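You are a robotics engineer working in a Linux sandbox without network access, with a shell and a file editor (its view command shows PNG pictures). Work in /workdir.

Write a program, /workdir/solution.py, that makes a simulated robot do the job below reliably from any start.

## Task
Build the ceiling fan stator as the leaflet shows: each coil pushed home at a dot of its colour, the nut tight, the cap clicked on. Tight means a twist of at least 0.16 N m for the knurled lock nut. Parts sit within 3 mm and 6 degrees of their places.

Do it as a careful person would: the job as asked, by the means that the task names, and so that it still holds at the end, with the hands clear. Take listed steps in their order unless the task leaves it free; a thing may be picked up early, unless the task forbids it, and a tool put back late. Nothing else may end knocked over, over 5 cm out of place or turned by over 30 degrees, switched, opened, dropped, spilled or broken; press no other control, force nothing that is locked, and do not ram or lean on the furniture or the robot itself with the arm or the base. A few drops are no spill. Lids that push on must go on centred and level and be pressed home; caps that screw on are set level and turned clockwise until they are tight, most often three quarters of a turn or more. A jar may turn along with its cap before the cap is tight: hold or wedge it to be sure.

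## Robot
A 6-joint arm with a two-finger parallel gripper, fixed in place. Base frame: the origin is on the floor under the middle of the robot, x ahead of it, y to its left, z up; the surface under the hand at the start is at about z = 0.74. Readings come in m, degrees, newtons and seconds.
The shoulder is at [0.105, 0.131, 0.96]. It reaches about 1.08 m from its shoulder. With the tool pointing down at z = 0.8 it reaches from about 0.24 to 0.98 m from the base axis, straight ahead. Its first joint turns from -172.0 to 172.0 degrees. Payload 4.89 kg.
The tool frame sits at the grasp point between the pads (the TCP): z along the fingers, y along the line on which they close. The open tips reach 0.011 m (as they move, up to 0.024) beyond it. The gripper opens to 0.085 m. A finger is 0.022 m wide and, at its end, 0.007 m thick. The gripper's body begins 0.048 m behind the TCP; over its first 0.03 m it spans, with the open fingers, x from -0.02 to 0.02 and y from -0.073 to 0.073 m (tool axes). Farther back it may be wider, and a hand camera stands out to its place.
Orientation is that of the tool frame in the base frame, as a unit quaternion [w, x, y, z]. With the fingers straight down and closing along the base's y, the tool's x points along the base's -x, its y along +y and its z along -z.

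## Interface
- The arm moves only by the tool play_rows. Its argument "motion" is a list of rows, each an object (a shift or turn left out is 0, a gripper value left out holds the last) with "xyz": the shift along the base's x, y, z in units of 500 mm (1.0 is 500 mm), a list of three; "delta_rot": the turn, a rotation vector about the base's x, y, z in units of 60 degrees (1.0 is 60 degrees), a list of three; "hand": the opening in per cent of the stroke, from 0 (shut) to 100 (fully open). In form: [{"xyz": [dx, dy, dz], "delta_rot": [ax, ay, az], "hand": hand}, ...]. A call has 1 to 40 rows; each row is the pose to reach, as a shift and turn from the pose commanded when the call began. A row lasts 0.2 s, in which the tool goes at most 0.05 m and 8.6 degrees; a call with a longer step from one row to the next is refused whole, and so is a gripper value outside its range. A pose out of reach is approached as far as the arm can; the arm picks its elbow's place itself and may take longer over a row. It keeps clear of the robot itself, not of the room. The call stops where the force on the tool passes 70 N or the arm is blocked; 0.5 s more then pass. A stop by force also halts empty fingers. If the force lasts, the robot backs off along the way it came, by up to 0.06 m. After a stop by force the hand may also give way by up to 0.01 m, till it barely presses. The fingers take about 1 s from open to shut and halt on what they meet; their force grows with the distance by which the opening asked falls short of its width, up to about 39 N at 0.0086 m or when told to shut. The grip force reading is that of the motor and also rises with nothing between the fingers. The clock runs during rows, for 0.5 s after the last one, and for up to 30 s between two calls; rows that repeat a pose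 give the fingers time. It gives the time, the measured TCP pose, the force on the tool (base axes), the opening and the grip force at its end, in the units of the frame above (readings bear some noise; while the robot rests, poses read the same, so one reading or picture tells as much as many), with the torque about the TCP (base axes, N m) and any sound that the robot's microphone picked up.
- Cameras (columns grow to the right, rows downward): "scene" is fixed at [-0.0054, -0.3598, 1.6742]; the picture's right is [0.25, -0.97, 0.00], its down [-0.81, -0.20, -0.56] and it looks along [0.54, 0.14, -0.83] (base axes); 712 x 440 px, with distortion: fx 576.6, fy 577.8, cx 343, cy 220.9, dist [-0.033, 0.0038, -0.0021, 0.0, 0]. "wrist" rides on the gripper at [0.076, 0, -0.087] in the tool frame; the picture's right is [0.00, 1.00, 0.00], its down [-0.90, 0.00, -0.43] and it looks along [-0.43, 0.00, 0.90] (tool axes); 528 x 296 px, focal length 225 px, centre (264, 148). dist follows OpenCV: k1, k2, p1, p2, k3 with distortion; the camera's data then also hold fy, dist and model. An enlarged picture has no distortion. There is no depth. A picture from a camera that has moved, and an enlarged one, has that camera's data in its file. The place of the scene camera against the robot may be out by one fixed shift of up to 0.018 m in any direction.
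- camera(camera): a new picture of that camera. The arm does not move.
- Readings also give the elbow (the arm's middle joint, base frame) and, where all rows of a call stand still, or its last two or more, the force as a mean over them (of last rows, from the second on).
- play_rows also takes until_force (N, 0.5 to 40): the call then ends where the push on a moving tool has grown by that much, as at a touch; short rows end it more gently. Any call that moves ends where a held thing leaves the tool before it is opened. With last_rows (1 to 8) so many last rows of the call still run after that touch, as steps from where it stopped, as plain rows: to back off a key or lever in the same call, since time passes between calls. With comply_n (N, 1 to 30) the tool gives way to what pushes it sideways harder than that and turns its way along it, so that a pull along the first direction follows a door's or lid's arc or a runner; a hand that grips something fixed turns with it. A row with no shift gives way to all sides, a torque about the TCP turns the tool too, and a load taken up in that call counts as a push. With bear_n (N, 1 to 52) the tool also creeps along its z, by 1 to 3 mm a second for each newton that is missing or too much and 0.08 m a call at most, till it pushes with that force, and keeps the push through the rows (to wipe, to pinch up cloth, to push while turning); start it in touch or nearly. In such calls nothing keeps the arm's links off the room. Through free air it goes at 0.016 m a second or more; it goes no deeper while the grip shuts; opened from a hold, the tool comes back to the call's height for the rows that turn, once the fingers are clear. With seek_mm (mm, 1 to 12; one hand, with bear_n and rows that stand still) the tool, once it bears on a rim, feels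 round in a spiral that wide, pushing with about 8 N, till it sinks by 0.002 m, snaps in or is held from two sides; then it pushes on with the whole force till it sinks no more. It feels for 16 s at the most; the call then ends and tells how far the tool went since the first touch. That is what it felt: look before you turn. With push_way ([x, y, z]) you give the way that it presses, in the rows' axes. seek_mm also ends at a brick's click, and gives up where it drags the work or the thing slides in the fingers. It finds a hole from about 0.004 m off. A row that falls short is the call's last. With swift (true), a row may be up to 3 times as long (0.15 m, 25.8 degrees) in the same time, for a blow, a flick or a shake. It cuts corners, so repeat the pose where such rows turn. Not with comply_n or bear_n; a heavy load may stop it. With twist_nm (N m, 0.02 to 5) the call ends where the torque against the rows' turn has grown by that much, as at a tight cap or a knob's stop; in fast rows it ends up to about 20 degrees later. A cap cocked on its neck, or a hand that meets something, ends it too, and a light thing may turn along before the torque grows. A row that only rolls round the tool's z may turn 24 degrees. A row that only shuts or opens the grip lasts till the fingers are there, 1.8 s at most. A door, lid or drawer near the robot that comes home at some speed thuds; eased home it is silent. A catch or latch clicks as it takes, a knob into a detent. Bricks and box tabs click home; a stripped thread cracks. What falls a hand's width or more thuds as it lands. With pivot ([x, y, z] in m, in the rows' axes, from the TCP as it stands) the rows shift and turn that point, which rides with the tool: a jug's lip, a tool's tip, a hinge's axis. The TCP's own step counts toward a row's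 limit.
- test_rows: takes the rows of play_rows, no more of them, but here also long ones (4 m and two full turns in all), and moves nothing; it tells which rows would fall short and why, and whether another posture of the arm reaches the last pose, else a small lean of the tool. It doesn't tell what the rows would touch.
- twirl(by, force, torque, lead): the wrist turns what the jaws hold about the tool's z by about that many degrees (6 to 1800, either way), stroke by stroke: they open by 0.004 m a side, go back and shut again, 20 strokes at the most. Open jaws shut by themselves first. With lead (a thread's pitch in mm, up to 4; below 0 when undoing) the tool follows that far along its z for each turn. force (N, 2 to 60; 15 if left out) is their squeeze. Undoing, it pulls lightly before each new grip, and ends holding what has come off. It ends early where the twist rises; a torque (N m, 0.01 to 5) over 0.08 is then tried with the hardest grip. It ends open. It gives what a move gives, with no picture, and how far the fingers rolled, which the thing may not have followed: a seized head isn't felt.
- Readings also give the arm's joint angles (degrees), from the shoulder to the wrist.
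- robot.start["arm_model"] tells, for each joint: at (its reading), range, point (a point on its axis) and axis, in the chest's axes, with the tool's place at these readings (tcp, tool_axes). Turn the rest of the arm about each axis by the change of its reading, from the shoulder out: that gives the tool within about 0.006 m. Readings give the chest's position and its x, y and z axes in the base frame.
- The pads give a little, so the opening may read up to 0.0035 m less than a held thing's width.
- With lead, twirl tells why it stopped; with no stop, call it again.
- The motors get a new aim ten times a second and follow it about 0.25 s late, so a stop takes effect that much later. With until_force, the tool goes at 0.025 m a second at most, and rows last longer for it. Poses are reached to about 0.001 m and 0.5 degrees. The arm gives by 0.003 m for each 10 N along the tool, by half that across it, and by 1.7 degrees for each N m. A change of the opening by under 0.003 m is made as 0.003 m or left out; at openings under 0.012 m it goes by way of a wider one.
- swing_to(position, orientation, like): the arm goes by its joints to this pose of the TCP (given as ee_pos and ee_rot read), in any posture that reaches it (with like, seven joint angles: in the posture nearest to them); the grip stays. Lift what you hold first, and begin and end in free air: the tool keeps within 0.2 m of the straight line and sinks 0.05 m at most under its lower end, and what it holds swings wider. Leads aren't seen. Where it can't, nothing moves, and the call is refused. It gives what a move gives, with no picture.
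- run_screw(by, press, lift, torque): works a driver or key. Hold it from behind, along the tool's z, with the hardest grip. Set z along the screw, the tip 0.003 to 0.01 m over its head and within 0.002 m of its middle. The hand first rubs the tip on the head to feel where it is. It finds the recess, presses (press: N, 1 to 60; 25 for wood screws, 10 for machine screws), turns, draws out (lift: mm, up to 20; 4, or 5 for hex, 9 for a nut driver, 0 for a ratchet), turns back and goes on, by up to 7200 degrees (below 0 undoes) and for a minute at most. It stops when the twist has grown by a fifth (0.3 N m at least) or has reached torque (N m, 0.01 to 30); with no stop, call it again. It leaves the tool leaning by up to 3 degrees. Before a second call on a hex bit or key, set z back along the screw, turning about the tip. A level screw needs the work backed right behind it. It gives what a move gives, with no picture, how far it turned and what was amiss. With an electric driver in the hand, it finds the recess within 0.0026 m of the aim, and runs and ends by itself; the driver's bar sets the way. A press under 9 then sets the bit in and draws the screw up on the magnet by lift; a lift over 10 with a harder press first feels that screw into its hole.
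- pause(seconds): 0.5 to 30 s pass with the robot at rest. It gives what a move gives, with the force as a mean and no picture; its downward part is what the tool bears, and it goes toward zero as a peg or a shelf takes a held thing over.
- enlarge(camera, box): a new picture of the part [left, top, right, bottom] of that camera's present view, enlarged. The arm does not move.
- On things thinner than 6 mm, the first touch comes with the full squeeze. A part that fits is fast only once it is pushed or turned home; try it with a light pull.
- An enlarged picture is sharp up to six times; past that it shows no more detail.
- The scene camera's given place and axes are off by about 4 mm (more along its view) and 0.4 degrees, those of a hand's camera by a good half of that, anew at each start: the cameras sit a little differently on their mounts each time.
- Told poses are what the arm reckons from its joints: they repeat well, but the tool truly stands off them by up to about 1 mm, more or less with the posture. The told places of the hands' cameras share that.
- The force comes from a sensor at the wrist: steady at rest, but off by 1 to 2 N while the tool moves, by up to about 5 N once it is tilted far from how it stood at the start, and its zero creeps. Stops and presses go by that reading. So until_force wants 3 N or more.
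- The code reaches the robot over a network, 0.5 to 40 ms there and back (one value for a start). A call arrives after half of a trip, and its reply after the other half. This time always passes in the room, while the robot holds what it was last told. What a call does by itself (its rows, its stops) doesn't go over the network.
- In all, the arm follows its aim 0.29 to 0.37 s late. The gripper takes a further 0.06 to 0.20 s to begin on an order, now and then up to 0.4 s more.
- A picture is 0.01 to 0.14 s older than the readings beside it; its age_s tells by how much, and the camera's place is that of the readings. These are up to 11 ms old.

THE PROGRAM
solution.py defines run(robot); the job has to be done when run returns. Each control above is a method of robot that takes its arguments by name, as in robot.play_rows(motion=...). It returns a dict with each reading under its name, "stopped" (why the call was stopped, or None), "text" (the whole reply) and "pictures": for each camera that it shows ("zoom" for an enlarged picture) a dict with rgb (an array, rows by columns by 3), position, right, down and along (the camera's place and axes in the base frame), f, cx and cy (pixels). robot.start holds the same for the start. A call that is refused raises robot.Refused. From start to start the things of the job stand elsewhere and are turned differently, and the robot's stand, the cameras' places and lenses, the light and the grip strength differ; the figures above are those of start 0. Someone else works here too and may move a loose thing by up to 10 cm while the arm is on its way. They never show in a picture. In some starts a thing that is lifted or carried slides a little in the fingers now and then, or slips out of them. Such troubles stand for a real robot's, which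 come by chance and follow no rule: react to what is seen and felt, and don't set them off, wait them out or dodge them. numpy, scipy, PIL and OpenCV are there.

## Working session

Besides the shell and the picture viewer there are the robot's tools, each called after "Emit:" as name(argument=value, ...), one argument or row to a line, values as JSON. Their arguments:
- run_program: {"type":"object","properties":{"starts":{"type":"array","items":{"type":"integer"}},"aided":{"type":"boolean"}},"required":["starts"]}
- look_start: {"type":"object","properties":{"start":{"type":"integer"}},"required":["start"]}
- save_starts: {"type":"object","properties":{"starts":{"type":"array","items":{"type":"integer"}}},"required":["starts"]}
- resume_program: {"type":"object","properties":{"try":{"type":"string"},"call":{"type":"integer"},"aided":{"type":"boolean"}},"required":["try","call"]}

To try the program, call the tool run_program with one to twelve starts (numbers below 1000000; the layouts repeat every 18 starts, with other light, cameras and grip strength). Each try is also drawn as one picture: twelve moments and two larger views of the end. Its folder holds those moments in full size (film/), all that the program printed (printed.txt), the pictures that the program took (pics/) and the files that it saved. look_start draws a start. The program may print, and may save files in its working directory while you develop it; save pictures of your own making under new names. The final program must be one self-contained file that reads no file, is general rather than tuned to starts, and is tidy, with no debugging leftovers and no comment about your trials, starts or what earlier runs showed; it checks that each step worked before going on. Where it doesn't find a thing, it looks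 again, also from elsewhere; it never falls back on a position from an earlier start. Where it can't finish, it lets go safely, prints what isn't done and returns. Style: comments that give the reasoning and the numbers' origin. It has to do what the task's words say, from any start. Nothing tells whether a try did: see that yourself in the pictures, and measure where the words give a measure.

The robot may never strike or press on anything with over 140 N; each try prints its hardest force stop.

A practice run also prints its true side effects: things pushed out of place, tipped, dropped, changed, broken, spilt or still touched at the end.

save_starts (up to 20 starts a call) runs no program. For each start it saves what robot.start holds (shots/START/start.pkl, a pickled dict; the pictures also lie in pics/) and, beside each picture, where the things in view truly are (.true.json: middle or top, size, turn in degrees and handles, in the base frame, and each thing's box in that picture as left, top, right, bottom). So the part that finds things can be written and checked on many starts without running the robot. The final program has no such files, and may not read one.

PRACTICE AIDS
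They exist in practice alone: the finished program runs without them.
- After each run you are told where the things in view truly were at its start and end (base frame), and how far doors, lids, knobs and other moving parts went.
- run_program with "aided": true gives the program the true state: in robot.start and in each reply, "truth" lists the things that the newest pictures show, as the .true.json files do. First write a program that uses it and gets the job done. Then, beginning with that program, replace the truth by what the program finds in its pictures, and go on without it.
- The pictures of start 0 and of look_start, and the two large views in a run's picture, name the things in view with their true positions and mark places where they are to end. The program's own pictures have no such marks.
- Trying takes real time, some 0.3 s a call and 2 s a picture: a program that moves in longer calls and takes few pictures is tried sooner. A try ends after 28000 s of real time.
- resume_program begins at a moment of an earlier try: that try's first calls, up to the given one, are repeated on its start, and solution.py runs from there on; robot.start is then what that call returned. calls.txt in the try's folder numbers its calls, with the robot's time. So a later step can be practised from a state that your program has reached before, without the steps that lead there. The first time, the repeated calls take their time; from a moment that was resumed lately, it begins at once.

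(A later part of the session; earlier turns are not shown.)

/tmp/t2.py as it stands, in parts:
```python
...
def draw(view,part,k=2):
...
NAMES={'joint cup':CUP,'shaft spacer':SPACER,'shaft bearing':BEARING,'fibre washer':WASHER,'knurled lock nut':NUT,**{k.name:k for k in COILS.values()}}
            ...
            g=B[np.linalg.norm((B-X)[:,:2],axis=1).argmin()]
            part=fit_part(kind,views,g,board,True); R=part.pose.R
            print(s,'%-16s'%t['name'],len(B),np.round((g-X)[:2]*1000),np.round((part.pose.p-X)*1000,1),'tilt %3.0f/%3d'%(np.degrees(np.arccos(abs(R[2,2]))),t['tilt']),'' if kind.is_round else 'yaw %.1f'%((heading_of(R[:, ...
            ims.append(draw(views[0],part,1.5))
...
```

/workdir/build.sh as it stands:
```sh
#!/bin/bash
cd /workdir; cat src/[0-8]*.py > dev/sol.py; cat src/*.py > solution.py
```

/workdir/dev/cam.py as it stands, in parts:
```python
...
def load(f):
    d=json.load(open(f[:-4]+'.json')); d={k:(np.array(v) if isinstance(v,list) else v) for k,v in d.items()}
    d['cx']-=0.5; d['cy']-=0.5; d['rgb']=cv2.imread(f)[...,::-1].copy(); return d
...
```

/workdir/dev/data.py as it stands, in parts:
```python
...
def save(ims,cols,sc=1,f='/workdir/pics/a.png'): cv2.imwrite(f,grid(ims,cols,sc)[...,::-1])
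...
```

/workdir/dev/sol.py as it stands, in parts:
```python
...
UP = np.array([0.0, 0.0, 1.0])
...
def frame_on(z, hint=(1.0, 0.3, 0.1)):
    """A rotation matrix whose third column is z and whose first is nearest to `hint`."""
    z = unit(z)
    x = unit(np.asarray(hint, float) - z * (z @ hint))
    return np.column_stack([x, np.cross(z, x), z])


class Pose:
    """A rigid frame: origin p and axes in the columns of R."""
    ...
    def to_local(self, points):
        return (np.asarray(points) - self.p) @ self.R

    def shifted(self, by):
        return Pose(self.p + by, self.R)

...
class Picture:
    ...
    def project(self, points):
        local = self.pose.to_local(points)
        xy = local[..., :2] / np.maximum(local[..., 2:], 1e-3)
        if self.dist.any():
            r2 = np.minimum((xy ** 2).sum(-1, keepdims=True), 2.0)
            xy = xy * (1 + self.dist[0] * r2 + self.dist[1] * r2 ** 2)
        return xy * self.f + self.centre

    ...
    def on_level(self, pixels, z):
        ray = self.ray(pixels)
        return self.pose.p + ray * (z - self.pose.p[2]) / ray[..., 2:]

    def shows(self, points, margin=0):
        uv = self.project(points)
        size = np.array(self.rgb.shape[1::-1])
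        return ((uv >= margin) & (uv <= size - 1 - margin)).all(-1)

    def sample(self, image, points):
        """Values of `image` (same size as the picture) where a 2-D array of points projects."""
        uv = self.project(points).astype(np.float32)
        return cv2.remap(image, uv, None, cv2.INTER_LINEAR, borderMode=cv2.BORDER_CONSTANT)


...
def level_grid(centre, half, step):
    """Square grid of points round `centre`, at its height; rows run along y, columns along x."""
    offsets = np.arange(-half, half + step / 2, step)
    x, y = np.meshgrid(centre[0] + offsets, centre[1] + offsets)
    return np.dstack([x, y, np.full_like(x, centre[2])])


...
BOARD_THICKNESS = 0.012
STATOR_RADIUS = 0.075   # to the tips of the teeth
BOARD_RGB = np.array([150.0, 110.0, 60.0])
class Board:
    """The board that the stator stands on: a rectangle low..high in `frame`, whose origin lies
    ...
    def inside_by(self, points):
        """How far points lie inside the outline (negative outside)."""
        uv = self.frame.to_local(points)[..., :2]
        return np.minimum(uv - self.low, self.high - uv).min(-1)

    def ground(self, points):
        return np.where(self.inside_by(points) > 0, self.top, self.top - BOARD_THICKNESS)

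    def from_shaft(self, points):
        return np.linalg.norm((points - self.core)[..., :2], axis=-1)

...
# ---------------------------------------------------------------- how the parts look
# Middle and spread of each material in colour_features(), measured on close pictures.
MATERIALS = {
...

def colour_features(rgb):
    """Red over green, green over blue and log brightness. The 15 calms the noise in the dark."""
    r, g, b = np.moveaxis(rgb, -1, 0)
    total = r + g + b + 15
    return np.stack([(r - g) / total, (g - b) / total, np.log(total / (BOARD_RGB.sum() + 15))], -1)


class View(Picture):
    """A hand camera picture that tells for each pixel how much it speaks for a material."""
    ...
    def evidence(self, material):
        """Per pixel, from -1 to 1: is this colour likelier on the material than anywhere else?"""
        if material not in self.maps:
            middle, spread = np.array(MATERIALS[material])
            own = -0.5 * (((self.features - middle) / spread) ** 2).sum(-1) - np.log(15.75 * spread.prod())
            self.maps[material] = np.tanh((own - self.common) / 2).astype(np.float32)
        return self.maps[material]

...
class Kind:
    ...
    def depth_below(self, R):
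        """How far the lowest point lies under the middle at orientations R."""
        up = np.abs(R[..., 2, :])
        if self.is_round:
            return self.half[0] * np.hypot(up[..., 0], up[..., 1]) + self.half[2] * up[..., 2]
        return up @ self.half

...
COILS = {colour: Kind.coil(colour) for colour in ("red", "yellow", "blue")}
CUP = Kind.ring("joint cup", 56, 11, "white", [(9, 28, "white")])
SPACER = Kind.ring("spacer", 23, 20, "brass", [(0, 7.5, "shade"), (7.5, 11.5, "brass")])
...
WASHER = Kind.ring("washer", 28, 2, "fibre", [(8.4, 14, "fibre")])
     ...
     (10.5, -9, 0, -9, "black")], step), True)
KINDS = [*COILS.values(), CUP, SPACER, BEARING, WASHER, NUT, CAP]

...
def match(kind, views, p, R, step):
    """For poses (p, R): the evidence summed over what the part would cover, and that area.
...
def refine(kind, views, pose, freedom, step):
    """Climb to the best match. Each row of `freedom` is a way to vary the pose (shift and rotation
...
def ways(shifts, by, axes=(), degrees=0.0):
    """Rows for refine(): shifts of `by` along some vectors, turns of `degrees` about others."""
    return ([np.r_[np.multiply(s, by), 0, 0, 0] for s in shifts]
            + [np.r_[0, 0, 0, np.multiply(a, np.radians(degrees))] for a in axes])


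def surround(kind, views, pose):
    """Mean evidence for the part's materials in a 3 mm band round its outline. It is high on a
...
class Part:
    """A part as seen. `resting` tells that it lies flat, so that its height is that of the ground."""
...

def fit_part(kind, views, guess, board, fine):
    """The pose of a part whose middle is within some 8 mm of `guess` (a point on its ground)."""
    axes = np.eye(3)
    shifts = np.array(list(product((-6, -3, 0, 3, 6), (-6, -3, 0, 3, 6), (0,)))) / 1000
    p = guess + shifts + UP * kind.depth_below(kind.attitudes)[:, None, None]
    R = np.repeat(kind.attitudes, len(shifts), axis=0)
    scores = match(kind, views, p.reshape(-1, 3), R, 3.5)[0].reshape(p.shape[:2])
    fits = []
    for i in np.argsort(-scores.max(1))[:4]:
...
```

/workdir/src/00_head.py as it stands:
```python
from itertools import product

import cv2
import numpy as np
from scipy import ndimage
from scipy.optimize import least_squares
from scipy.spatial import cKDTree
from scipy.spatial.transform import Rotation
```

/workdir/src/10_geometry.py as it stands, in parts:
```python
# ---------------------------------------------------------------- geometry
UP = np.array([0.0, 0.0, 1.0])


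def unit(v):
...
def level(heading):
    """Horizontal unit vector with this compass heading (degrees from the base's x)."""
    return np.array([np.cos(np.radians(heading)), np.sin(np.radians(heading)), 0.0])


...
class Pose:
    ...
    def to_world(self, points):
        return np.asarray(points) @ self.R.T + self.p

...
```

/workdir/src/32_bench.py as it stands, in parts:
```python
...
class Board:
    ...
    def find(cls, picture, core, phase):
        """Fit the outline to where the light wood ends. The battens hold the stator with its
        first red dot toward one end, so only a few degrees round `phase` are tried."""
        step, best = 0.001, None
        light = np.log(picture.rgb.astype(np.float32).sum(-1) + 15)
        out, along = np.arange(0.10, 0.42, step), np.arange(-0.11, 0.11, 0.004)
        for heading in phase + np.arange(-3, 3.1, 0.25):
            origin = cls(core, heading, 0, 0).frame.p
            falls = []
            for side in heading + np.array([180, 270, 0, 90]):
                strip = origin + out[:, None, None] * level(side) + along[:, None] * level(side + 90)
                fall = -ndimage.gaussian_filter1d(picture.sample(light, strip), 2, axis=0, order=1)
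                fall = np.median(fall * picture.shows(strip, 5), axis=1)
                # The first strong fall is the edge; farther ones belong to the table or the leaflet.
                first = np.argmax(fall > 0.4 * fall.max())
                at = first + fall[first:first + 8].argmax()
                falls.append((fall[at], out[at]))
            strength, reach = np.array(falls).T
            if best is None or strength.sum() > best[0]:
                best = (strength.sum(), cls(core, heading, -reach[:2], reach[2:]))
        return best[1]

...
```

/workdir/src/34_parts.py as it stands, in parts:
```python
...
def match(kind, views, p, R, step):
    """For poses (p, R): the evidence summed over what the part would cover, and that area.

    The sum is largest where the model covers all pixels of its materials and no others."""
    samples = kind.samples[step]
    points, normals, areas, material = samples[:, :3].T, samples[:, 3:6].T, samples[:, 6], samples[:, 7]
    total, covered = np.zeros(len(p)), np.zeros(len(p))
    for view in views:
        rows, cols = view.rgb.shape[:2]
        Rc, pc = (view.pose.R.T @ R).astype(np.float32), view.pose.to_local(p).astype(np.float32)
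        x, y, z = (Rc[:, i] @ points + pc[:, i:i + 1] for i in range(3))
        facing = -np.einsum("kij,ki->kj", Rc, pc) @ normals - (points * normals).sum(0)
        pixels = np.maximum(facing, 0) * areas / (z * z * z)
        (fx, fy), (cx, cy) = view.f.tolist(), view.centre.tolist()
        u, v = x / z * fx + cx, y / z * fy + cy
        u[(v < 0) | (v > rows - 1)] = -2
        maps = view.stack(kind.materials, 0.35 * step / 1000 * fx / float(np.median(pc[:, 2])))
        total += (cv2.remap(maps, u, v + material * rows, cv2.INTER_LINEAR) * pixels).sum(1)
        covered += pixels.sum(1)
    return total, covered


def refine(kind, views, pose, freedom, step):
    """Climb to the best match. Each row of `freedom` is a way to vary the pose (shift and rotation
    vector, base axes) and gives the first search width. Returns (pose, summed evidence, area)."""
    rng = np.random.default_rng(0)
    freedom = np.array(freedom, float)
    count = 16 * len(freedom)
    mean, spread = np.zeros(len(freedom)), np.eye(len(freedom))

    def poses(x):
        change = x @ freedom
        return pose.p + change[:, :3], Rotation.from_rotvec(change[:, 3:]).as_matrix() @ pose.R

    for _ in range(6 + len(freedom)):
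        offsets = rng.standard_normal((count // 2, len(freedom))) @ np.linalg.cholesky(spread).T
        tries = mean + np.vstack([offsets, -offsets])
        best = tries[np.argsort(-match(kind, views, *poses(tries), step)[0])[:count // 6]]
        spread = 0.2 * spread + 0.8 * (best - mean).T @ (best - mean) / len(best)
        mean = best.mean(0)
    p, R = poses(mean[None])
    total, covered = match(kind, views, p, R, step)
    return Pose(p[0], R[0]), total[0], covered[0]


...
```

View /workdir/pics/a.png

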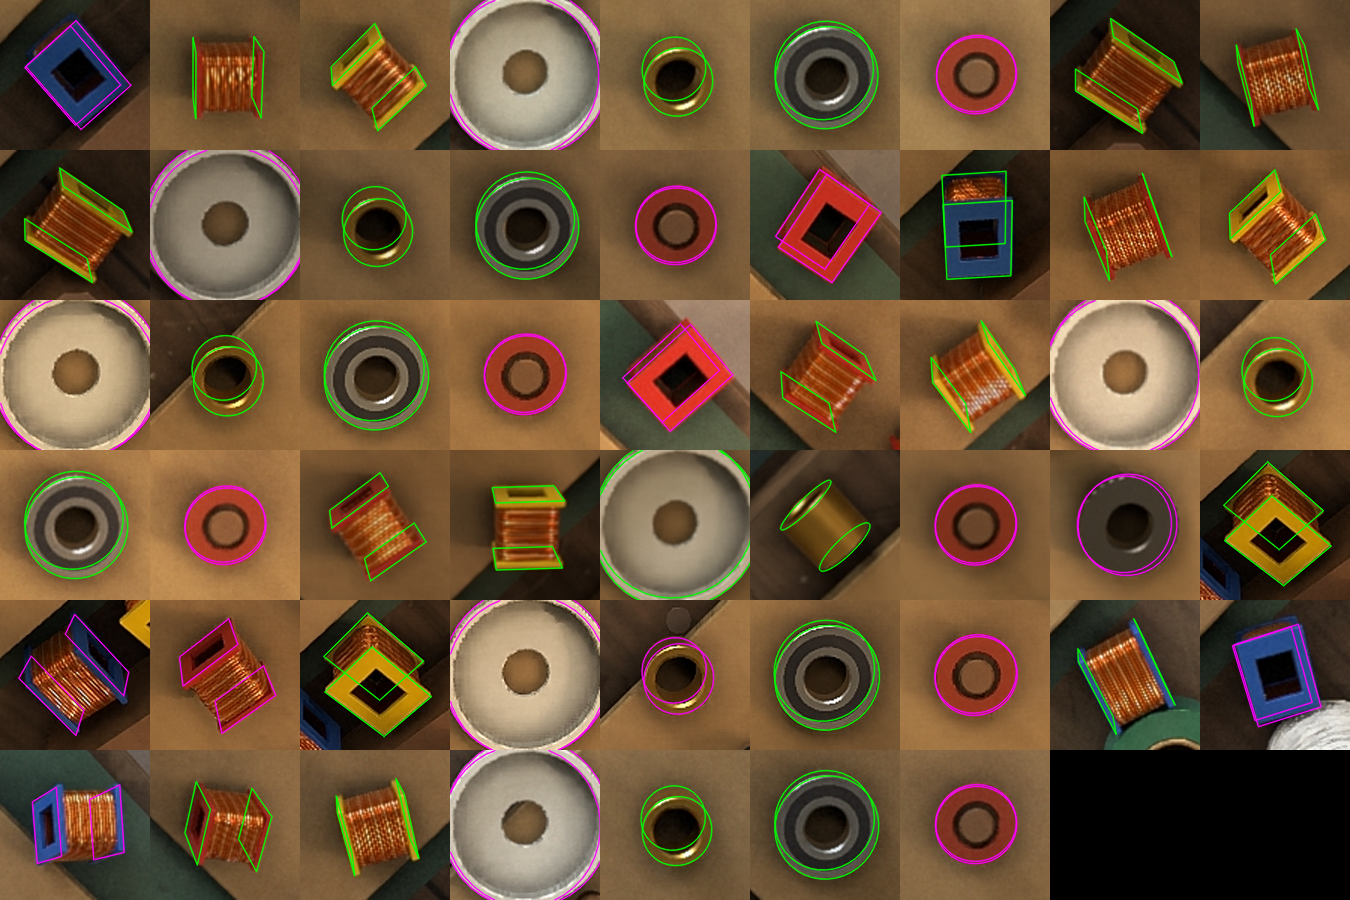

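```bash
cd /workdir
python3 - <<'EOF'
s=open('src/34_parts.py').read()
a=s.index("# Middle and spread"); b=s.index("def colour_features")
s=s[:a]+'''# Each material as measured on close pictures: its colour, the spread of the two tints of
# colour_features(), and how dark and bright it gets in shade and gloss.
MATERIALS = {
    "red": ((168, 42, 27), (0.06, 0.035), (0.25, 1.2)),
    "yellow": ((184, 138, 19), (0.035, 0.045), (0.22, 1.3)),
    "blue": ((40, 67, 105), (0.045, 0.045), (0.25, 1.35)),
    "copper": ((159, 76, 23), (0.07, 0.035), (0.35, 1.5)),
    "white": ((185, 165, 124), (0.02, 0.02), (0.7, 1.25)),
    "brass": ((116, 79, 24), (0.03, 0.03), (0.45, 1.6)),
    "shade": ((32, 21, 8), (0.06, 0.06), (0.3, 1.6)),
    "steel": ((115, 102, 75), (0.02, 0.02), (0.8, 1.7)),
    "grey": ((55, 47, 35), (0.02, 0.025), (0.55, 1.2)),
    "fibre": ((143, 54, 29), (0.04, 0.025), (0.6, 1.2)),
    "black": ((22, 20, 16), (0.03, 0.04), (0.4, 1.5)),
}


'''+s[b:]
s=s.replace('''            middle, spread = np.array(MATERIALS[material])
            own = -0.5 * (((self.features - middle) / spread) ** 2).sum(-1) - np.log(15.75 * spread.prod())
''','''            rgb, tints, gains = MATERIALS[material]
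            shades = colour_features(np.outer(gains, rgb))
            # The shade of the material that is as bright as the pixel, as far as there is one.
            light = np.clip(self.features[..., 2], *shades[:, 2])
            gain = (np.exp(light) * (BOARD_RGB.sum() + 15) - 15) / sum(rgb)
            misses = (self.features - colour_features(gain[..., None] * rgb)) / (*tints, 0.15)
            volume = 2 * np.pi * np.prod(tints) * (np.ptp(shades[:, 2]) + 0.38)
            own = -0.5 * (misses ** 2).sum(-1) - np.log(volume)
''')
a=s.index("def fit_part"); 
s=s[:a]+'''def laid_flat(kind, R):
    """The orientations near R in which the part can lie on a level surface."""
    ups = (R[:, 2], frame_on(R[:, 2], UP + 1e-6)[:, 0]) if kind.is_round else R.T
    ups = [up * np.sign(up[2]) for up in ups if abs(up[2]) > 0.6]
    return [Rotation.align_vectors([UP], [up])[0].as_matrix() @ R for up in ups]


def fit_part(kind, views, guess, board, step):
    """The part whose middle is within some 12 mm of `guess`, a point on its ground."""
    axes = np.eye(3)
    shifts = np.array(list(product(range(-12, 13, 4), range(-12, 13, 4), (0,)))) / 1000
    p = guess + shifts + UP * kind.depth_below(kind.attitudes)[:, None, None]
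    R = np.repeat(kind.attitudes, len(shifts), axis=0)
    scores = match(kind, views, p.reshape(-1, 3), R, 3.5)[0].reshape(p.shape[:2])

    def free_fit(start, width, step):
        turns = start.R.T[:2] if kind.is_round else axes
        return refine(kind, views, start, ways(axes * (1, 1, 3), 0.002 * width, turns, 10 * width), step)

    fits = [free_fit(Pose(p[i, scores[i].argmax()], kind.attitudes[i]), 1, 2.0)
            for i in np.argsort(-scores.max(1))[:5]]
    pose, total, covered = free_fit(max(fits, key=lambda fit: fit[1])[0], 0.3, step)

    # Most parts lie flat. If that explains the pictures nearly as well, it is the surer pose.
    # Away from the board's edge there is seldom anything to lean on.
    def flat_fit(start, shifts):
        turns = [] if kind.is_round and abs(start.R[2, 2]) > 0.9 else [UP]
        return refine(kind, views, start, ways(shifts, 0.0012, turns, 4), step)

    fits = [flat_fit(Pose(pose.p, R), axes * (1, 1, 3)) for R in laid_flat(kind, pose.R)]
    flat, flat_total, _ = max(fits, key=lambda fit: fit[1])
    floors = board.top + np.array([0, -BOARD_THICKNESS] + [PEG_HEIGHT] * (kind is WASHER))
    sink = min(flat.p[2] - kind.depth_below(flat.R) - floors, key=abs)
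    enough = 0.85 if board.inside_by(flat.p) > 0.02 else 0.92
    resting = bool(flat_total > enough * total and abs(sink) < 0.0055)
    if resting:
        pose, total, covered = flat_fit(flat.shifted(-UP * sink), axes[:2])
    return Part(kind, pose, total / covered - max(0.0, surround(kind, views, pose) + 0.6), resting)


def find_blobs(kind, views, board, centre, half):
    """Points on the ground round `centre` over which all views show the kind's materials."""
    step = 0.002
    grid = level_grid(centre, half, step)
    grid[..., 2] = np.where(board.from_shaft(grid) < STATOR_RADIUS, board.core[2], board.ground(grid))
    size = 0.55 * kind.half[0] / step
    blob, own = np.inf, np.inf
    for view in views:
        seen = [view.sample(view.evidence(m), grid + UP * 1.3 * kind.half[2]).clip(0) for m in kind.materials]
        some = np.max(seen, axis=0)
        blob = np.minimum(blob, cv2.GaussianBlur(some, (0, 0), size) - cv2.GaussianBlur(some, (0, 0), 2.5 * size))
        own = np.minimum(own, cv2.GaussianBlur(seen[0], (0, 0), 1.5 * size))
    peaks = (blob == ndimage.maximum_filter(blob, int(3 * size))) & (blob > 0.12) & (own > 0.02)
    return grid[peaks][np.argsort(-blob[peaks])]


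'''
s=s.replace('KINDS = [*COILS','PEG_HEIGHT = 0.010   # the washer waits on a stepped peg\nKINDS = [*COILS')
s=s.replace('[(9, 28, "white")]','[(12, 28, "white")]')
open('src/34_parts.py','w').write(s)
EOF
./build.sh; sed -i 's/board,True)/board,1.0)/; s/np.arccos(abs(R\[2,2\]))/np.arccos(min(1,abs(R[2,2])))/' /tmp/t2.py; cp /tmp/t2.py dev/t_near.py; python3 dev/t_near.py | awk '/False/ || !/ 0\/  0/ || /no blob/'
cat > dev/t_survey.py <<'EOF'
import sys,time; sys.path.insert(0,'/workdir/dev')
from sol import *; from data import *; from t_near import draw,NAMES
ims=[]
for s in map(int,sys.argv[1:]):
    d=get(s); c=d['c'].copy(); c[2]=.8157; board=Board(c,45,[-.31,-.125],[.31,.165]); L=[p for tag,p,*_ in d['log'] if tag=='survey']
    t0=time.time(); found=[]
    for i in range(0,8,2):
        views=[View(p,d['mount'],board,np.array([140,100,60.])) for p in L[i:i+2]]
        mid=views[0].on_level([263,148],.752)
        for kind in KINDS:
            for g in find_blobs(kind,views,board,mid,.32):
                if board.inside_by(g)<-.09: continue
                part=fit_part(kind,views,g,board,2.0); found.append((part,views[0]))
    print('start',s,len(found),'fits %.0fs'%(time.time()-t0))
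    for kind in KINDS:
        T=[np.array(t['centre']) for t in d['truth'] if NAMES.get(t['name']) is kind]; T=list({tuple(np.round(x,2)):x for x in T}.values())
        F=[(p,v) for p,v in found if p.kind is kind]
        good=[max([p.quality for p,v in F if np.linalg.norm(p.pose.p-x)<.012],default=-9) for x in T]
        bad=sorted([(p.quality,p,v) for p,v in F if all(np.linalg.norm(p.pose.p-x)>=.012 for x in T)],key=lambda a:-a[0])
        print('  %-12s'%kind.name,np.round(good,2),'other',len(bad),[(round(q,2),*np.round(board.frame.to_local(p.pose.p),2).tolist()) for q,p,v in bad[:3] if q>.1])
        ims+=[draw(v,p,1) for q,p,v in bad[:3] if q>.1]
save(ims,13)
EOF
python3 dev/t_survey.py 1 11 16 54 2>&1 | sed 's/np.float64//g'
```

```text
1 blue coil        3 [ -2. -10.] [ 2.7 -0.4  1. ] tilt  80/ 90 yaw 8.0 q 0.54 sur -0.92 False 0.6s
2 yellow coil      1 [-6.  0.] [1.6 1.6 0. ] tilt  90/ 90 yaw 0.5 q 0.64 sur -0.84 True 0.6s
2 yellow coil      1 [-4.  0.] [1.7 1.6 0. ] tilt  90/ 90 yaw 1.0 q 0.64 sur -0.84 True 0.5s
5 red coil         2 [-10.   0.] [-0.5 -1.2  0. ] tilt  90/ 90 yaw 82.3 q 0.46 sur -0.99 True 0.6s
5 blue coil        3 [12.  0.] [ 0.3 -1.5  0. ] tilt  90/ 90 yaw -70.8 q 0.32 sur -0.94 True 0.5s
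15 red coil         2 [-10.   2.] [ 1.5 -0.9 -1.8] tilt  81/ 90 yaw -75.9 q 0.63 sur -0.96 False 0.4s
16 shaft spacer     1 [2. 2.] [0.  0.5 0.5] tilt  90/ 90  q 0.77 sur -0.99 True 0.2s
16 shaft bearing no blob
16 knurled lock nut 2 [0. 0.] [ 1.4 -0.7 -5.8] tilt  12/  0  q 0.68 sur -0.99 False 0.3s
11 yellow coil      2 [12.  4.] [0.1 0.2 0. ] tilt  90/ 90 yaw 37.4 q 0.54 sur -0.89 True 0.6s
11 blue coil        2 [-8. -6.] [-0.1  0.7  0. ] tilt  90/ 90 yaw -0.3 q 0.37 sur -0.92 True 0.5s
11 yellow coil      2 [12.  4.] [0.  0.1 0. ] tilt  90/ 90 yaw 50.2 q 0.55 sur -0.90 True 0.4s
54 blue coil        3 [ 0. -2.] [-0.3 -1.1  0. ] tilt  90/ 90 yaw -0.6 q 0.43 sur -0.99 True 0.5s
54 blue coil        3 [-8. -6.] [ 2.7 -1.5 -1.6] tilt  79/ 90 yaw -63.2 q 0.53 sur -0.94 False 0.6s
54 blue coil        1 [0. 2.] [-0.2 -0.4 -1.1] tilt  25/ 30 yaw 2.0 q 0.44 sur -0.99 False 0.4s
start 1 108 fits 20s
  red coil     [0.48 0.58 0.56 0.47] other 4 [((0.6), 0.38, -0.03, 0.04)]
  yellow coil  [0.56 0.59 0.65 0.62] other 7 []
  blue coil    [ 0.33 -9.    0.75 -9.  ] other 4 [((0.3), 0.38, -0.1, 0.06), ((0.25), 0.14, 0.1, -0.0)]
  joint cup    [0.69] other 10 [((0.67), -0.25, -0.1, -0.02), ((0.37), -0.04, 0.23, -0.03), ((0.35), 0.38, 0.05, 0.01)]
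  spacer       [0.65] other 18 []
  bearing      [0.62] other 20 [((0.5), -0.06, 0.21, -0.01), ((0.38), 0.15, -0.18, 0.03), ((0.3), 0.15, -0.18, 0.02)]
  washer       [0.74] other 3 [((0.74), 0.24, 0.16, 0.01), ((0.64), 0.22, -0.06, 0.01), ((0.13), 0.38, -0.03, 0.02)]
  nut          [] other 13 [((0.56), -0.35, -0.19, 0.0), ((0.41), -0.15, 0.11, -0.01), ((0.34), -0.16, 0.11, -0.01)]
  cap          [] other 5 [((0.11), 0.32, 0.0, -0.0)]
start 11 103 fits 19s
  red coil     [ 0.15  0.54 -9.    0.5 ] other 8 [((0.58), 0.21, 0.1, 0.0), ((0.54), 0.38, -0.03, 0.05), ((0.51), 0.22, -0.02, 0.0)]
  yellow coil  [0.59 0.6  0.66 0.6 ] other 7 [((0.49), 0.12, 0.05, 0.02)]
  blue coil    [-9.   -9.    0.37 -9.  ] other 6 [((0.34), 0.29, 0.19, -0.01), ((0.26), 0.39, -0.1, 0.07), ((0.25), 0.25, 0.03, 0.0)]
  joint cup    [0.82] other 6 [((0.55), -0.04, -0.18, 0.01), ((0.28), 0.39, 0.04, -0.01), ((0.2), 0.38, 0.05, 0.03)]
  spacer       [0.7] other 17 [((0.11), 0.12, 0.02, -0.1)]
  bearing      [0.66] other 18 [((0.43), -0.05, 0.22, -0.02), ((0.31), 0.06, -0.16, 0.02), ((0.27), -0.05, -0.17, 0.03)]
  washer       [0.78] other 2 [((0.64), 0.21, -0.01, 0.01), ((0.54), 0.2, 0.11, 0.01)]
  nut          [] other 11 [((0.57), -0.36, -0.21, -0.02), ((0.42), -0.2, 0.11, -0.01), ((0.23), -0.24, 0.06, -0.04)]
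  cap          [] other 10 [((0.49), -0.25, 0.07, 0.0), ((0.27), -0.02, -0.05, 0.02), ((0.11), 0.32, -0.01, -0.0)]
start 16 97 fits 18s
  red coil     [0.47 0.47 0.55 0.39] other 2 [((0.56), 0.38, -0.03, 0.05)]
  yellow coil  [-9.    0.61  0.57  0.63] other 8 [((0.65), 0.31, -0.04, 0.0)]
  blue coil    [ 0.19 -9.   -9.   -9.  ] other 4 [((0.35), 0.38, -0.1, 0.07)]
  joint cup    [0.86] other 10 [((0.24), 0.38, 0.05, 0.0)]
  spacer       [0.82] other 14 []
  bearing      [-9] other 17 [((0.45), -0.05, 0.22, -0.02), ((0.3), 0.36, 0.06, 0.01), ((0.3), 0.36, 0.06, 0.01)]
  washer       [0.78] other 2 [((0.7), 0.13, -0.08, 0.01), ((0.59), 0.22, 0.17, 0.01)]
  nut          [-9] other 14 [((0.61), -0.36, -0.2, -0.02), ((0.4), -0.12, -0.19, 0.02), ((0.38), -0.21, 0.09, -0.01)]
  cap          [] other 6 [((0.12), 0.32, 0.0, -0.0)]
start 54 109 fits 20s
  red coil     [0.54 0.6  0.41 0.08] other 5 [((0.6), 0.38, -0.04, 0.04)]
  yellow coil  [0.6  0.56 0.61 0.62] other 6 []
  blue coil    [-9.    0.69 -9.    0.26] other 4 [((0.29), 0.34, 0.05, -0.01), ((0.25), 0.38, -0.1, 0.06)]
  joint cup    [0.73] other 8 [((0.42), 0.38, 0.05, 0.03), ((0.25), 0.37, 0.04, -0.0)]
  spacer       [0.58] other 11 []
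  bearing      [0.58] other 28 [((0.46), -0.05, 0.22, -0.01), ((0.21), 0.38, -0.2, 0.01)]
  washer       [0.73] other 2 [((0.63), 0.21, 0.11, 0.01), ((0.38), 0.15, -0.09, 0.02)]
  nut          [] other 13 [((0.61), -0.36, -0.2, -0.02), ((0.36), -0.05, -0.18, 0.02), ((0.36), -0.19, 0.1, -0.01)]
  cap          [] other 8 []
```

View /workdir/pics/a.png

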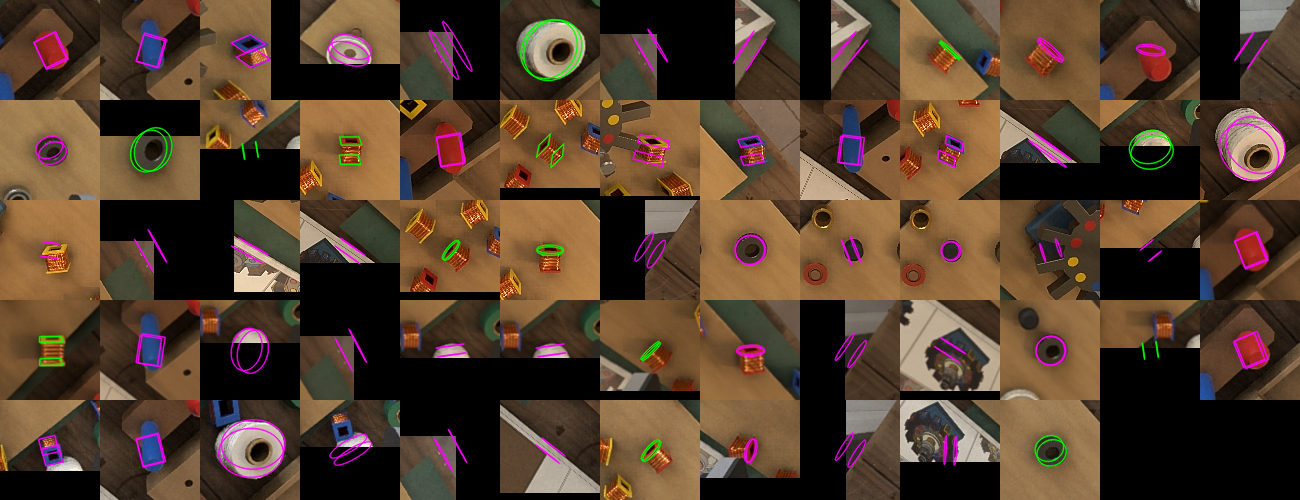

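```bash
cd /workdir && python3 - <<'EOF'
import json,glob,collections
C=collections.Counter()
for s in range(18):
    seen={}
    for f in glob.glob(f'/workdir/shots/{s}/pics/*.true.json'):
        for t in json.load(open(f))['things']: seen[(t['name'],tuple(t['centre']))]=t
    for t in seen.values():
        if t['tilt'] or t['foot_top_z'][0] not in (.752,.762): C[(t['name'].split()[-1],t['tilt'],tuple(t['foot_top_z']))]+=1
for k,v in sorted(C.items()): print(k,v)
EOF
python3 - <<'EOF'
s=open('/workdir/src/34_parts.py').read()
a=s.index("def refine("); b=s.index("def find_blobs")
s=s[:a]+'''def refine(kind, views, pose, freedom, step, floor=None):
    """Climb to the best match. Each row of `freedom` is a way to vary the pose (shift and rotation
    vector, base axes) and gives the first search width. With `floor` the part's lowest point stays
    at that height. Returns (summed evidence, pose)."""
    rng = np.random.default_rng(0)
    freedom = np.array(freedom, float)
    count = 16 * len(freedom)
    mean, spread = np.zeros(len(freedom)), np.eye(len(freedom))

    def poses(x):
        change = x @ freedom
        p, R = pose.p + change[:, :3], Rotation.from_rotvec(change[:, 3:]).as_matrix() @ pose.R
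        if floor is not None:
            p[:, 2] = floor + kind.depth_below(R)
        return p, R

    for _ in range(6 + len(freedom)):
        offsets = rng.standard_normal((count // 2, len(freedom))) @ np.linalg.cholesky(spread).T
        tries = mean + np.vstack([offsets, -offsets])
        best = tries[np.argsort(-match(kind, views, *poses(tries), step)[0].sum(1))[:count // 6]]
        spread = 0.2 * spread + 0.8 * (best - mean).T @ (best - mean) / len(best)
        mean = best.mean(0)
    p, R = poses(mean[None])
    return match(kind, views, p, R, step)[0].sum(), Pose(p[0], R[0])


def ways(shifts, by, axes=(), degrees=0.0):
    """Rows for refine(): shifts of `by` along some vectors, turns of `degrees` about others."""
    return ([np.r_[np.multiply(s, by), 0, 0, 0] for s in shifts]
            + [np.r_[0, 0, 0, np.multiply(a, np.radians(degrees))] for a in axes])


def quality_of(kind, views, pose):
    """Up to 1: how well a part at this pose explains the pictures. A true one gets over 0.3."""
    evidence, covered = (sums[0] for sums in match(kind, views, pose.p[None], pose.R[None], 1.0))
    # A thin part seen edge on would fit any scrap of its colour, so it has to fill its full face.
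    face = sum(np.pi * kind.half[0] ** 2 * 1e6 / view.pose.to_local(pose.p)[2] ** 2 for view in views)
    quality = evidence.sum() / max(covered.sum(), 0.6 * face)
    if not kind.is_round:
        # Copper tells a coil from a handle of its colour.
        quality = min(quality, 0.2 + 4 * evidence[kind.materials.index("copper")] / face)
    # A patch of something larger, such as paper or a finger, has the same colour all round it.
    for view in views:
        outline = np.zeros(view.rgb.shape[:2], np.uint8)
        pixels = view.project(pose.to_world(kind.samples[2.0][:, :3]))
        cv2.fillConvexPoly(outline, cv2.convexHull(np.rint(pixels).astype(np.int32)), 1)
        gap = cv2.distanceTransform(1 - outline, cv2.DIST_L2, 3) * view.pose.to_local(pose.p)[2] / view.f[0]
        band = (gap > 0.002) & (gap < 0.006)
        alike = np.mean(view.evidence(kind.materials[0])[band] > 0) if band.any() else 1.0
        quality -= 2 * max(0.0, alike - 0.1) / len(views)
    return float(quality)


class Part:
    """A part as seen. `resting` tells that it lies flat on a known level."""

    def __init__(self, kind, pose, quality, resting):
        self.kind, self.pose, self.quality, self.resting = kind, pose, quality, resting

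    @property
    def upright(self):
        return self.resting and abs(self.pose.R[2, 2]) > 0.99


def laid_flat(kind, R):
    """The orientations near R in which the part can lie on a level surface."""
    ups = (R[:, 2], frame_on(R[:, 2], UP + 1e-6)[:, 0]) if kind.is_round else R.T
    ups = [up * np.sign(up[2]) for up in ups if abs(up[2]) > 0.55]
    return [Rotation.align_vectors([UP], [up])[0].as_matrix() @ R for up in ups]


def fit_part(kind, views, guess, board, close):
    """The part whose middle is within some 12 mm of `guess`, a point on its ground. Only `close`
    pictures from well apart can tell the height of a part that lies on something unknown."""
    level_ways, step = np.eye(3)[:2], 1.0 if close else 2.0
    floors = [guess[2]]
    if abs(board.inside_by(guess)) < 0.025:
        floors = [board.top, board.top - BOARD_THICKNESS]
    if kind is WASHER:
        floors.append(board.top + PEG_HEIGHT)

    def turns(R):
        return R.T[:2] if kind.is_round else np.eye(3)

    shifts = np.array(list(product(range(-12, 13, 4), range(-12, 13, 4), (0,)))) / 1000
    R = np.repeat(kind.attitudes, len(shifts), axis=0)
    leaning, flat = [], []
    for floor in floors:
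        p = np.r_[guess[:2], floor] + shifts + UP * kind.depth_below(kind.attitudes)[:, None, None]
        scores = match(kind, views, p.reshape(-1, 3), R, 3.5)[0].sum(1).reshape(p.shape[:2])
        starts = [Pose(p[i, scores[i].argmax()], kind.attitudes[i]) for i in np.argsort(-scores.max(1))[:4]]
        fits = [refine(kind, views, s, ways(level_ways, 0.002, turns(s.R), 10), 2.0, floor) for s in starts]
        pose = max(fits, key=first)[1]
        leaning.append(refine(kind, views, pose, ways(level_ways, 0.0007, turns(pose.R), 3), step, floor))
        for laid in laid_flat(kind, pose.R):
            spin = [] if kind.is_round and abs(laid[2, 2]) > 0.9 else [UP]
            flat.append(refine(kind, views, Pose(pose.p, laid), ways(level_ways, 0.0015, spin, 5), step, floor))
    total, pose = max(leaning, key=first)
    if close:
        free = refine(kind, views, pose, ways(np.diag([1, 1, 3]), 0.002, turns(pose.R), 6), step)
        total, pose = max((total, pose), (0.9 * free[0], free[1]), key=first)
    # Most parts lie flat, above all away from the board's edge. If that explains the pictures
    # nearly as well, it is the surer pose.
    flat_total, flat_pose = max(flat, key=first)
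    resting = bool(flat_total > total * (0.85 if board.inside_by(pose.p) > 0.02 else 0.92))
    pose = flat_pose if resting else pose
    return Part(kind, pose, quality_of(kind, views, pose), resting)


'''+s[b:]
s=s.replace('''"""For poses (p, R): the evidence summed over what the part would cover, and that area.

    The sum is largest''','''"""For poses (p, R), by material: the evidence summed over what the part would cover, and that area.

    The sum is largest''')
s=s.replace("total, covered = np.zeros(len(p)), np.zeros(len(p))","by_material = np.eye(len(kind.materials), dtype=np.float32)[material.astype(int)]\n    total, covered = 0.0, 0.0")
s=s.replace("total += (cv2.remap(maps, u, v + material * rows, cv2.INTER_LINEAR) * pixels).sum(1)","total += (cv2.remap(maps, u, v + material * rows, cv2.INTER_LINEAR) * pixels) @ by_material")
s=s.replace("covered += pixels.sum(1)","covered += pixels @ by_material")
s=s.replace('"black": ((22, 20, 16), (0.03, 0.04), (0.4, 1.5))','"black": ((30, 27, 22), (0.025, 0.03), (0.35, 1.5))')
s=s.replace('"steel": ((115, 102, 75), (0.02, 0.02), (0.8, 1.7))','"steel": ((115, 102, 75), (0.025, 0.025), (0.8, 2.0))')
open('/workdir/src/34_parts.py','w').write(s)
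s=open('/workdir/src/10_geometry.py').read()
s=s.replace("UP = np.array([0.0, 0.0, 1.0])\n","UP = np.array([0.0, 0.0, 1.0])\nfirst = itemgetter(0)\n")
open('/workdir/src/10_geometry.py','w').write(s)
s=open('/workdir/src/32_bench.py').read().replace("first","start").replace("its\n        start red","its\n        first red").replace("The start strong","The first strong")
open('/workdir/src/32_bench.py','w').write(s)
EOF
sed -i '1a from operator import itemgetter' src/00_head.py; ./build.sh
sed -i 's/board,1.0)/board,True)/; s/q %.2f sur %.2f.%(part.quality,surround(kind,views,part.pose))/q %.2f'"'"'%part.quality/' dev/t_near.py
sed -i 's/board,2.0); found.append((part,views\[0\]))/board,False)\n                if all(v.shows(part.pose.p,12) for v in views): found.append((part,views[0]))/' dev/t_survey.py
python3 dev/t_near.py | awk '/False/ || !/ 0\/  0/ || /no blob/ || /nut/'; python3 dev/t_survey.py 1 11 16 54 2>&1 | sed 's/np.float64//g'
```

```text
('bearing', 38, (0.736, 0.773)) 1
('coil', 0, (0.74, 0.768)) 13
('coil', 30, (0.74, 0.779)) 1
('coil', 90, (0.74, 0.762)) 20
('spacer', 90, (0.736, 0.766)) 1
1 blue coil        3 [ -2. -10.] [ 1.7 -0.4  4. ] tilt  80/ 90 yaw 7.8 q 0.09 False 1.1s
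2 yellow coil      1 [-6.  0.] [1.6 1.7 0. ] tilt  90/ 90 yaw 0.4 q 0.64 True 0.6s
2 yellow coil      1 [-4.  0.] [1.7 1.6 0. ] tilt  90/ 90 yaw 1.1 q 0.64 True 0.4s
5 red coil         2 [-10.   0.] [-0.5 -1.1  0. ] tilt  90/ 90 yaw -88.3 q 0.07 True 0.6s
5 blue coil        3 [12.  0.] [ 0.3 -1.5  0. ] tilt  90/ 90 yaw 81.0 q 0.32 True 0.5s
15 red coil         2 [-10.   2.] [-0.5 -0.4  0. ] tilt  90/ 90 yaw -48.2 q -0.05 True 0.5s
16 shaft spacer     1 [2. 2.] [0.  0.5 0.5] tilt  90/ 90  q 0.77 True 0.3s
16 shaft bearing    1 [ 2. -4.] [ 13.6   2.2 -24.8] tilt  78/ 38  q -0.07 False 0.4s
16 knurled lock nut 2 [0. 0.] [-0.9 -0.6  0. ] tilt   0/  0  q 0.57 True 0.3s
11 yellow coil      2 [12.  4.] [0.1 0.1 0. ] tilt  90/ 90 yaw 35.8 q 0.54 True 0.6s
11 blue coil        2 [-8. -6.] [-0.1  0.7  0. ] tilt  90/ 90 yaw -0.3 q 0.37 True 0.7s
11 yellow coil      2 [12.  4.] [0.  0.1 0. ] tilt  90/ 90 yaw 37.4 q 0.55 True 0.4s
54 blue coil        3 [ 0. -2.] [-0.3 -1.1  0. ] tilt  90/ 90 yaw -0.6 q 0.43 True 0.6s
54 blue coil        3 [-8. -6.] [ 1.6 -1.   3. ] tilt  79/ 90 yaw -58.1 q 0.00 False 0.8s
54 blue coil        1 [0. 2.] [-0.3 -0.3 -0.8] tilt  25/ 30 yaw 1.9 q 0.44 False 0.7s
start 1 88 fits 17s
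  red coil     [0.47 0.55 0.53 0.46] other 4 []
  yellow coil  [0.59 0.57 0.61 0.6 ] other 7 []
  blue coil    [ 0.29 -9.    0.04  0.16] other 2 []
  joint cup    [0.69] other 6 []
  spacer       [0.64] other 14 []
  bearing      [0.52] other 11 [(0.17, 0.14, -0.19, 0.01), (0.12, -0.16, 0.11, 0.01)]
  washer       [0.71] other 3 [(0.25, 0.22, -0.06, 0.01), (0.2, 0.24, 0.16, 0.01)]
  nut          [] other 11 [(0.31, -0.16, 0.11, 0.01), (0.27, -0.16, 0.11, 0.01)]
  cap          [] other 11 [(0.42, -0.28, 0.11, -0.0)]
start 11 80 fits 17s
  red coil     [0.39 0.57 0.48 0.5 ] other 5 []
  yellow coil  [0.57 0.58 0.63 0.58] other 7 [(0.14, 0.06, 0.04, 0.08)]
  blue coil    [ 0.26  0.18  0.33 -9.  ] other 2 []
  joint cup    [0.81] other 4 []
  spacer       [0.69] other 15 []
  bearing      [0.57] other 10 [(0.18, 0.18, -0.19, 0.01)]
  washer       [0.74] other 2 [(0.26, 0.21, -0.01, 0.01), (0.25, 0.2, 0.11, 0.01)]
  nut          [] other 9 [(0.25, -0.21, 0.12, 0.01)]
  cap          [] other 8 [(0.56, -0.26, 0.07, 0.01)]
start 16 81 fits 17s
  red coil     [ 0.48 -9.    0.47  0.38] other 3 [(0.5, 0.19, -0.11, 0.0)]
  yellow coil  [-9.    0.6   0.55  0.61] other 8 [(0.62, 0.31, -0.04, 0.0)]
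  blue coil    [ 0.16 -9.   -9.   -9.  ] other 2 []
  joint cup    [0.86] other 8 [(0.18, 0.15, -0.19, 0.02)]
  spacer       [0.81] other 12 []
  bearing      [-9] other 12 []
  washer       [0.75] other 2 [(0.3, 0.22, 0.16, 0.0), (0.22, 0.13, -0.08, 0.01)]
  nut          [0.22] other 9 [(0.1, -0.12, -0.21, 0.01)]
  cap          [] other 9 [(0.41, -0.27, 0.11, 0.01)]
start 54 84 fits 19s
  red coil     [ 0.57  0.56  0.39 -9.  ] other 4 []
  yellow coil  [-9.    0.54  0.6   0.6 ] other 7 [(0.63, 0.29, 0.01, 0.0)]
  blue coil    [-9.   -0.   -9.    0.24] other 2 []
  joint cup    [0.72] other 7 [(0.16, 0.39, 0.05, -0.01)]
  spacer       [0.56] other 8 []
  bearing      [0.48] other 13 []
  washer       [0.71] other 2 [(0.26, 0.21, 0.11, 0.01), (0.24, 0.15, -0.09, 0.01)]
  nut          [] other 11 [(0.28, -0.19, 0.11, 0.01), (0.14, -0.05, -0.19, 0.01)]
  cap          [] other 12 [(0.52, -0.29, 0.1, -0.0)]
```

View /workdir/pics/a.png

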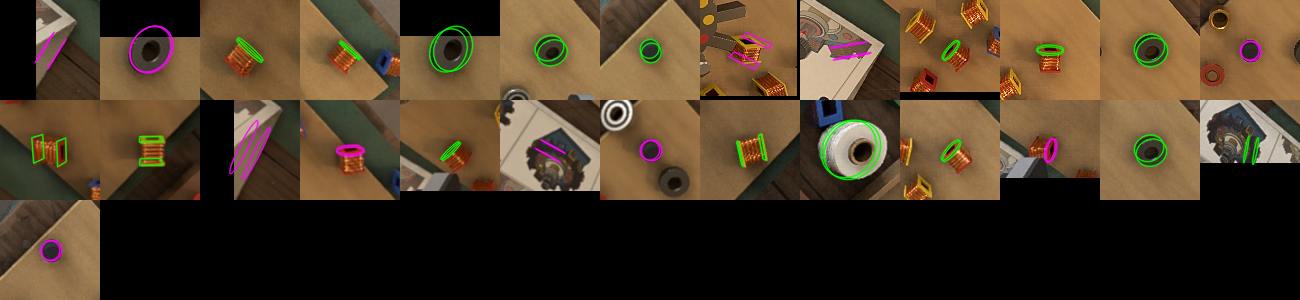

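```bash
cd /workdir && cat > /tmp/v.py <<'EOF'
import sys; sys.path.insert(0,'/workdir/dev')
from sol import *; from data import *
ims=[]
def ev(v,X,ms,h=30):
    u,w=np.rint(v.project(X)).astype(int)
    cr=lambda a: cv2.resize(cv2.copyMakeBorder(a,60,60,60,60,0)[w+60-h:w+60+h,u+60-h:u+60+h],(110,110),interpolation=cv2.INTER_NEAREST)
    return [cr(v.rgb)]+[cr((v.evidence(m)*127+128).astype(np.uint8)) for m in ms]
for s in (16,54,1):
    d=get(s); c=d['c'].copy(); c[2]=.8157; board=Board(c,45,[-.31,-.125],[.31,.165]); L=[p for tag,p,*_ in d['log'] if tag=='survey']
    V=[View(p,d['mount'],board,np.array([140,100,60.])) for p in L]
    T=list({tuple(np.round(t['centre'],2)):t for t in d['truth'] if t['name']=='blue coil'}.values())
    for t in T[:4]:
        X=np.array(t['centre']); vs=[v for v in V if v.shows(X,12)]
        print(s,np.round(board.frame.to_local(X),3),len(vs),t['tilt'])
        ims+=ev(vs[0],X,('blue','copper')) if vs else [np.zeros((110,110,3),np.uint8)]*3
d=get(16); c=d['c'].copy(); c[2]=.8157; board=Board(c,45,[-.31,-.125],[.31,.165])
for tag,p,*_ in d['log']:
    if isinstance(tag,tuple) and tag[1].split()[-1] in('nut','bearing'):
        ims+=ev(View(p,d['mount'],board,np.array([140,100,60.])),np.array(tag[2]),('grey','shade' if 'nut' in tag[1] else 'steel'),50)
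save(ims,12)
EOF
python3 /tmp/v.py
```

```text
16 [0.291 0.187 0.002] 2 0
16 [0.299 0.042 0.014] 4 0
16 [ 0.257 -0.103  0.014] 2 0
16 [0.154 0.139 0.014] 2 0
54 [ 0.339  0.144 -0.001] 2 90
54 [ 0.337  0.061 -0.001] 4 90
54 [ 0.293 -0.11   0.014] 2 0
54 [0.187 0.18  0.008] 2 30
1 [0.288 0.183 0.002] 2 0
1 [0.275 0.05  0.014] 4 0
1 [ 0.335 -0.074 -0.001] 2 90
1 [0.123 0.096 0.014] 4 0
```

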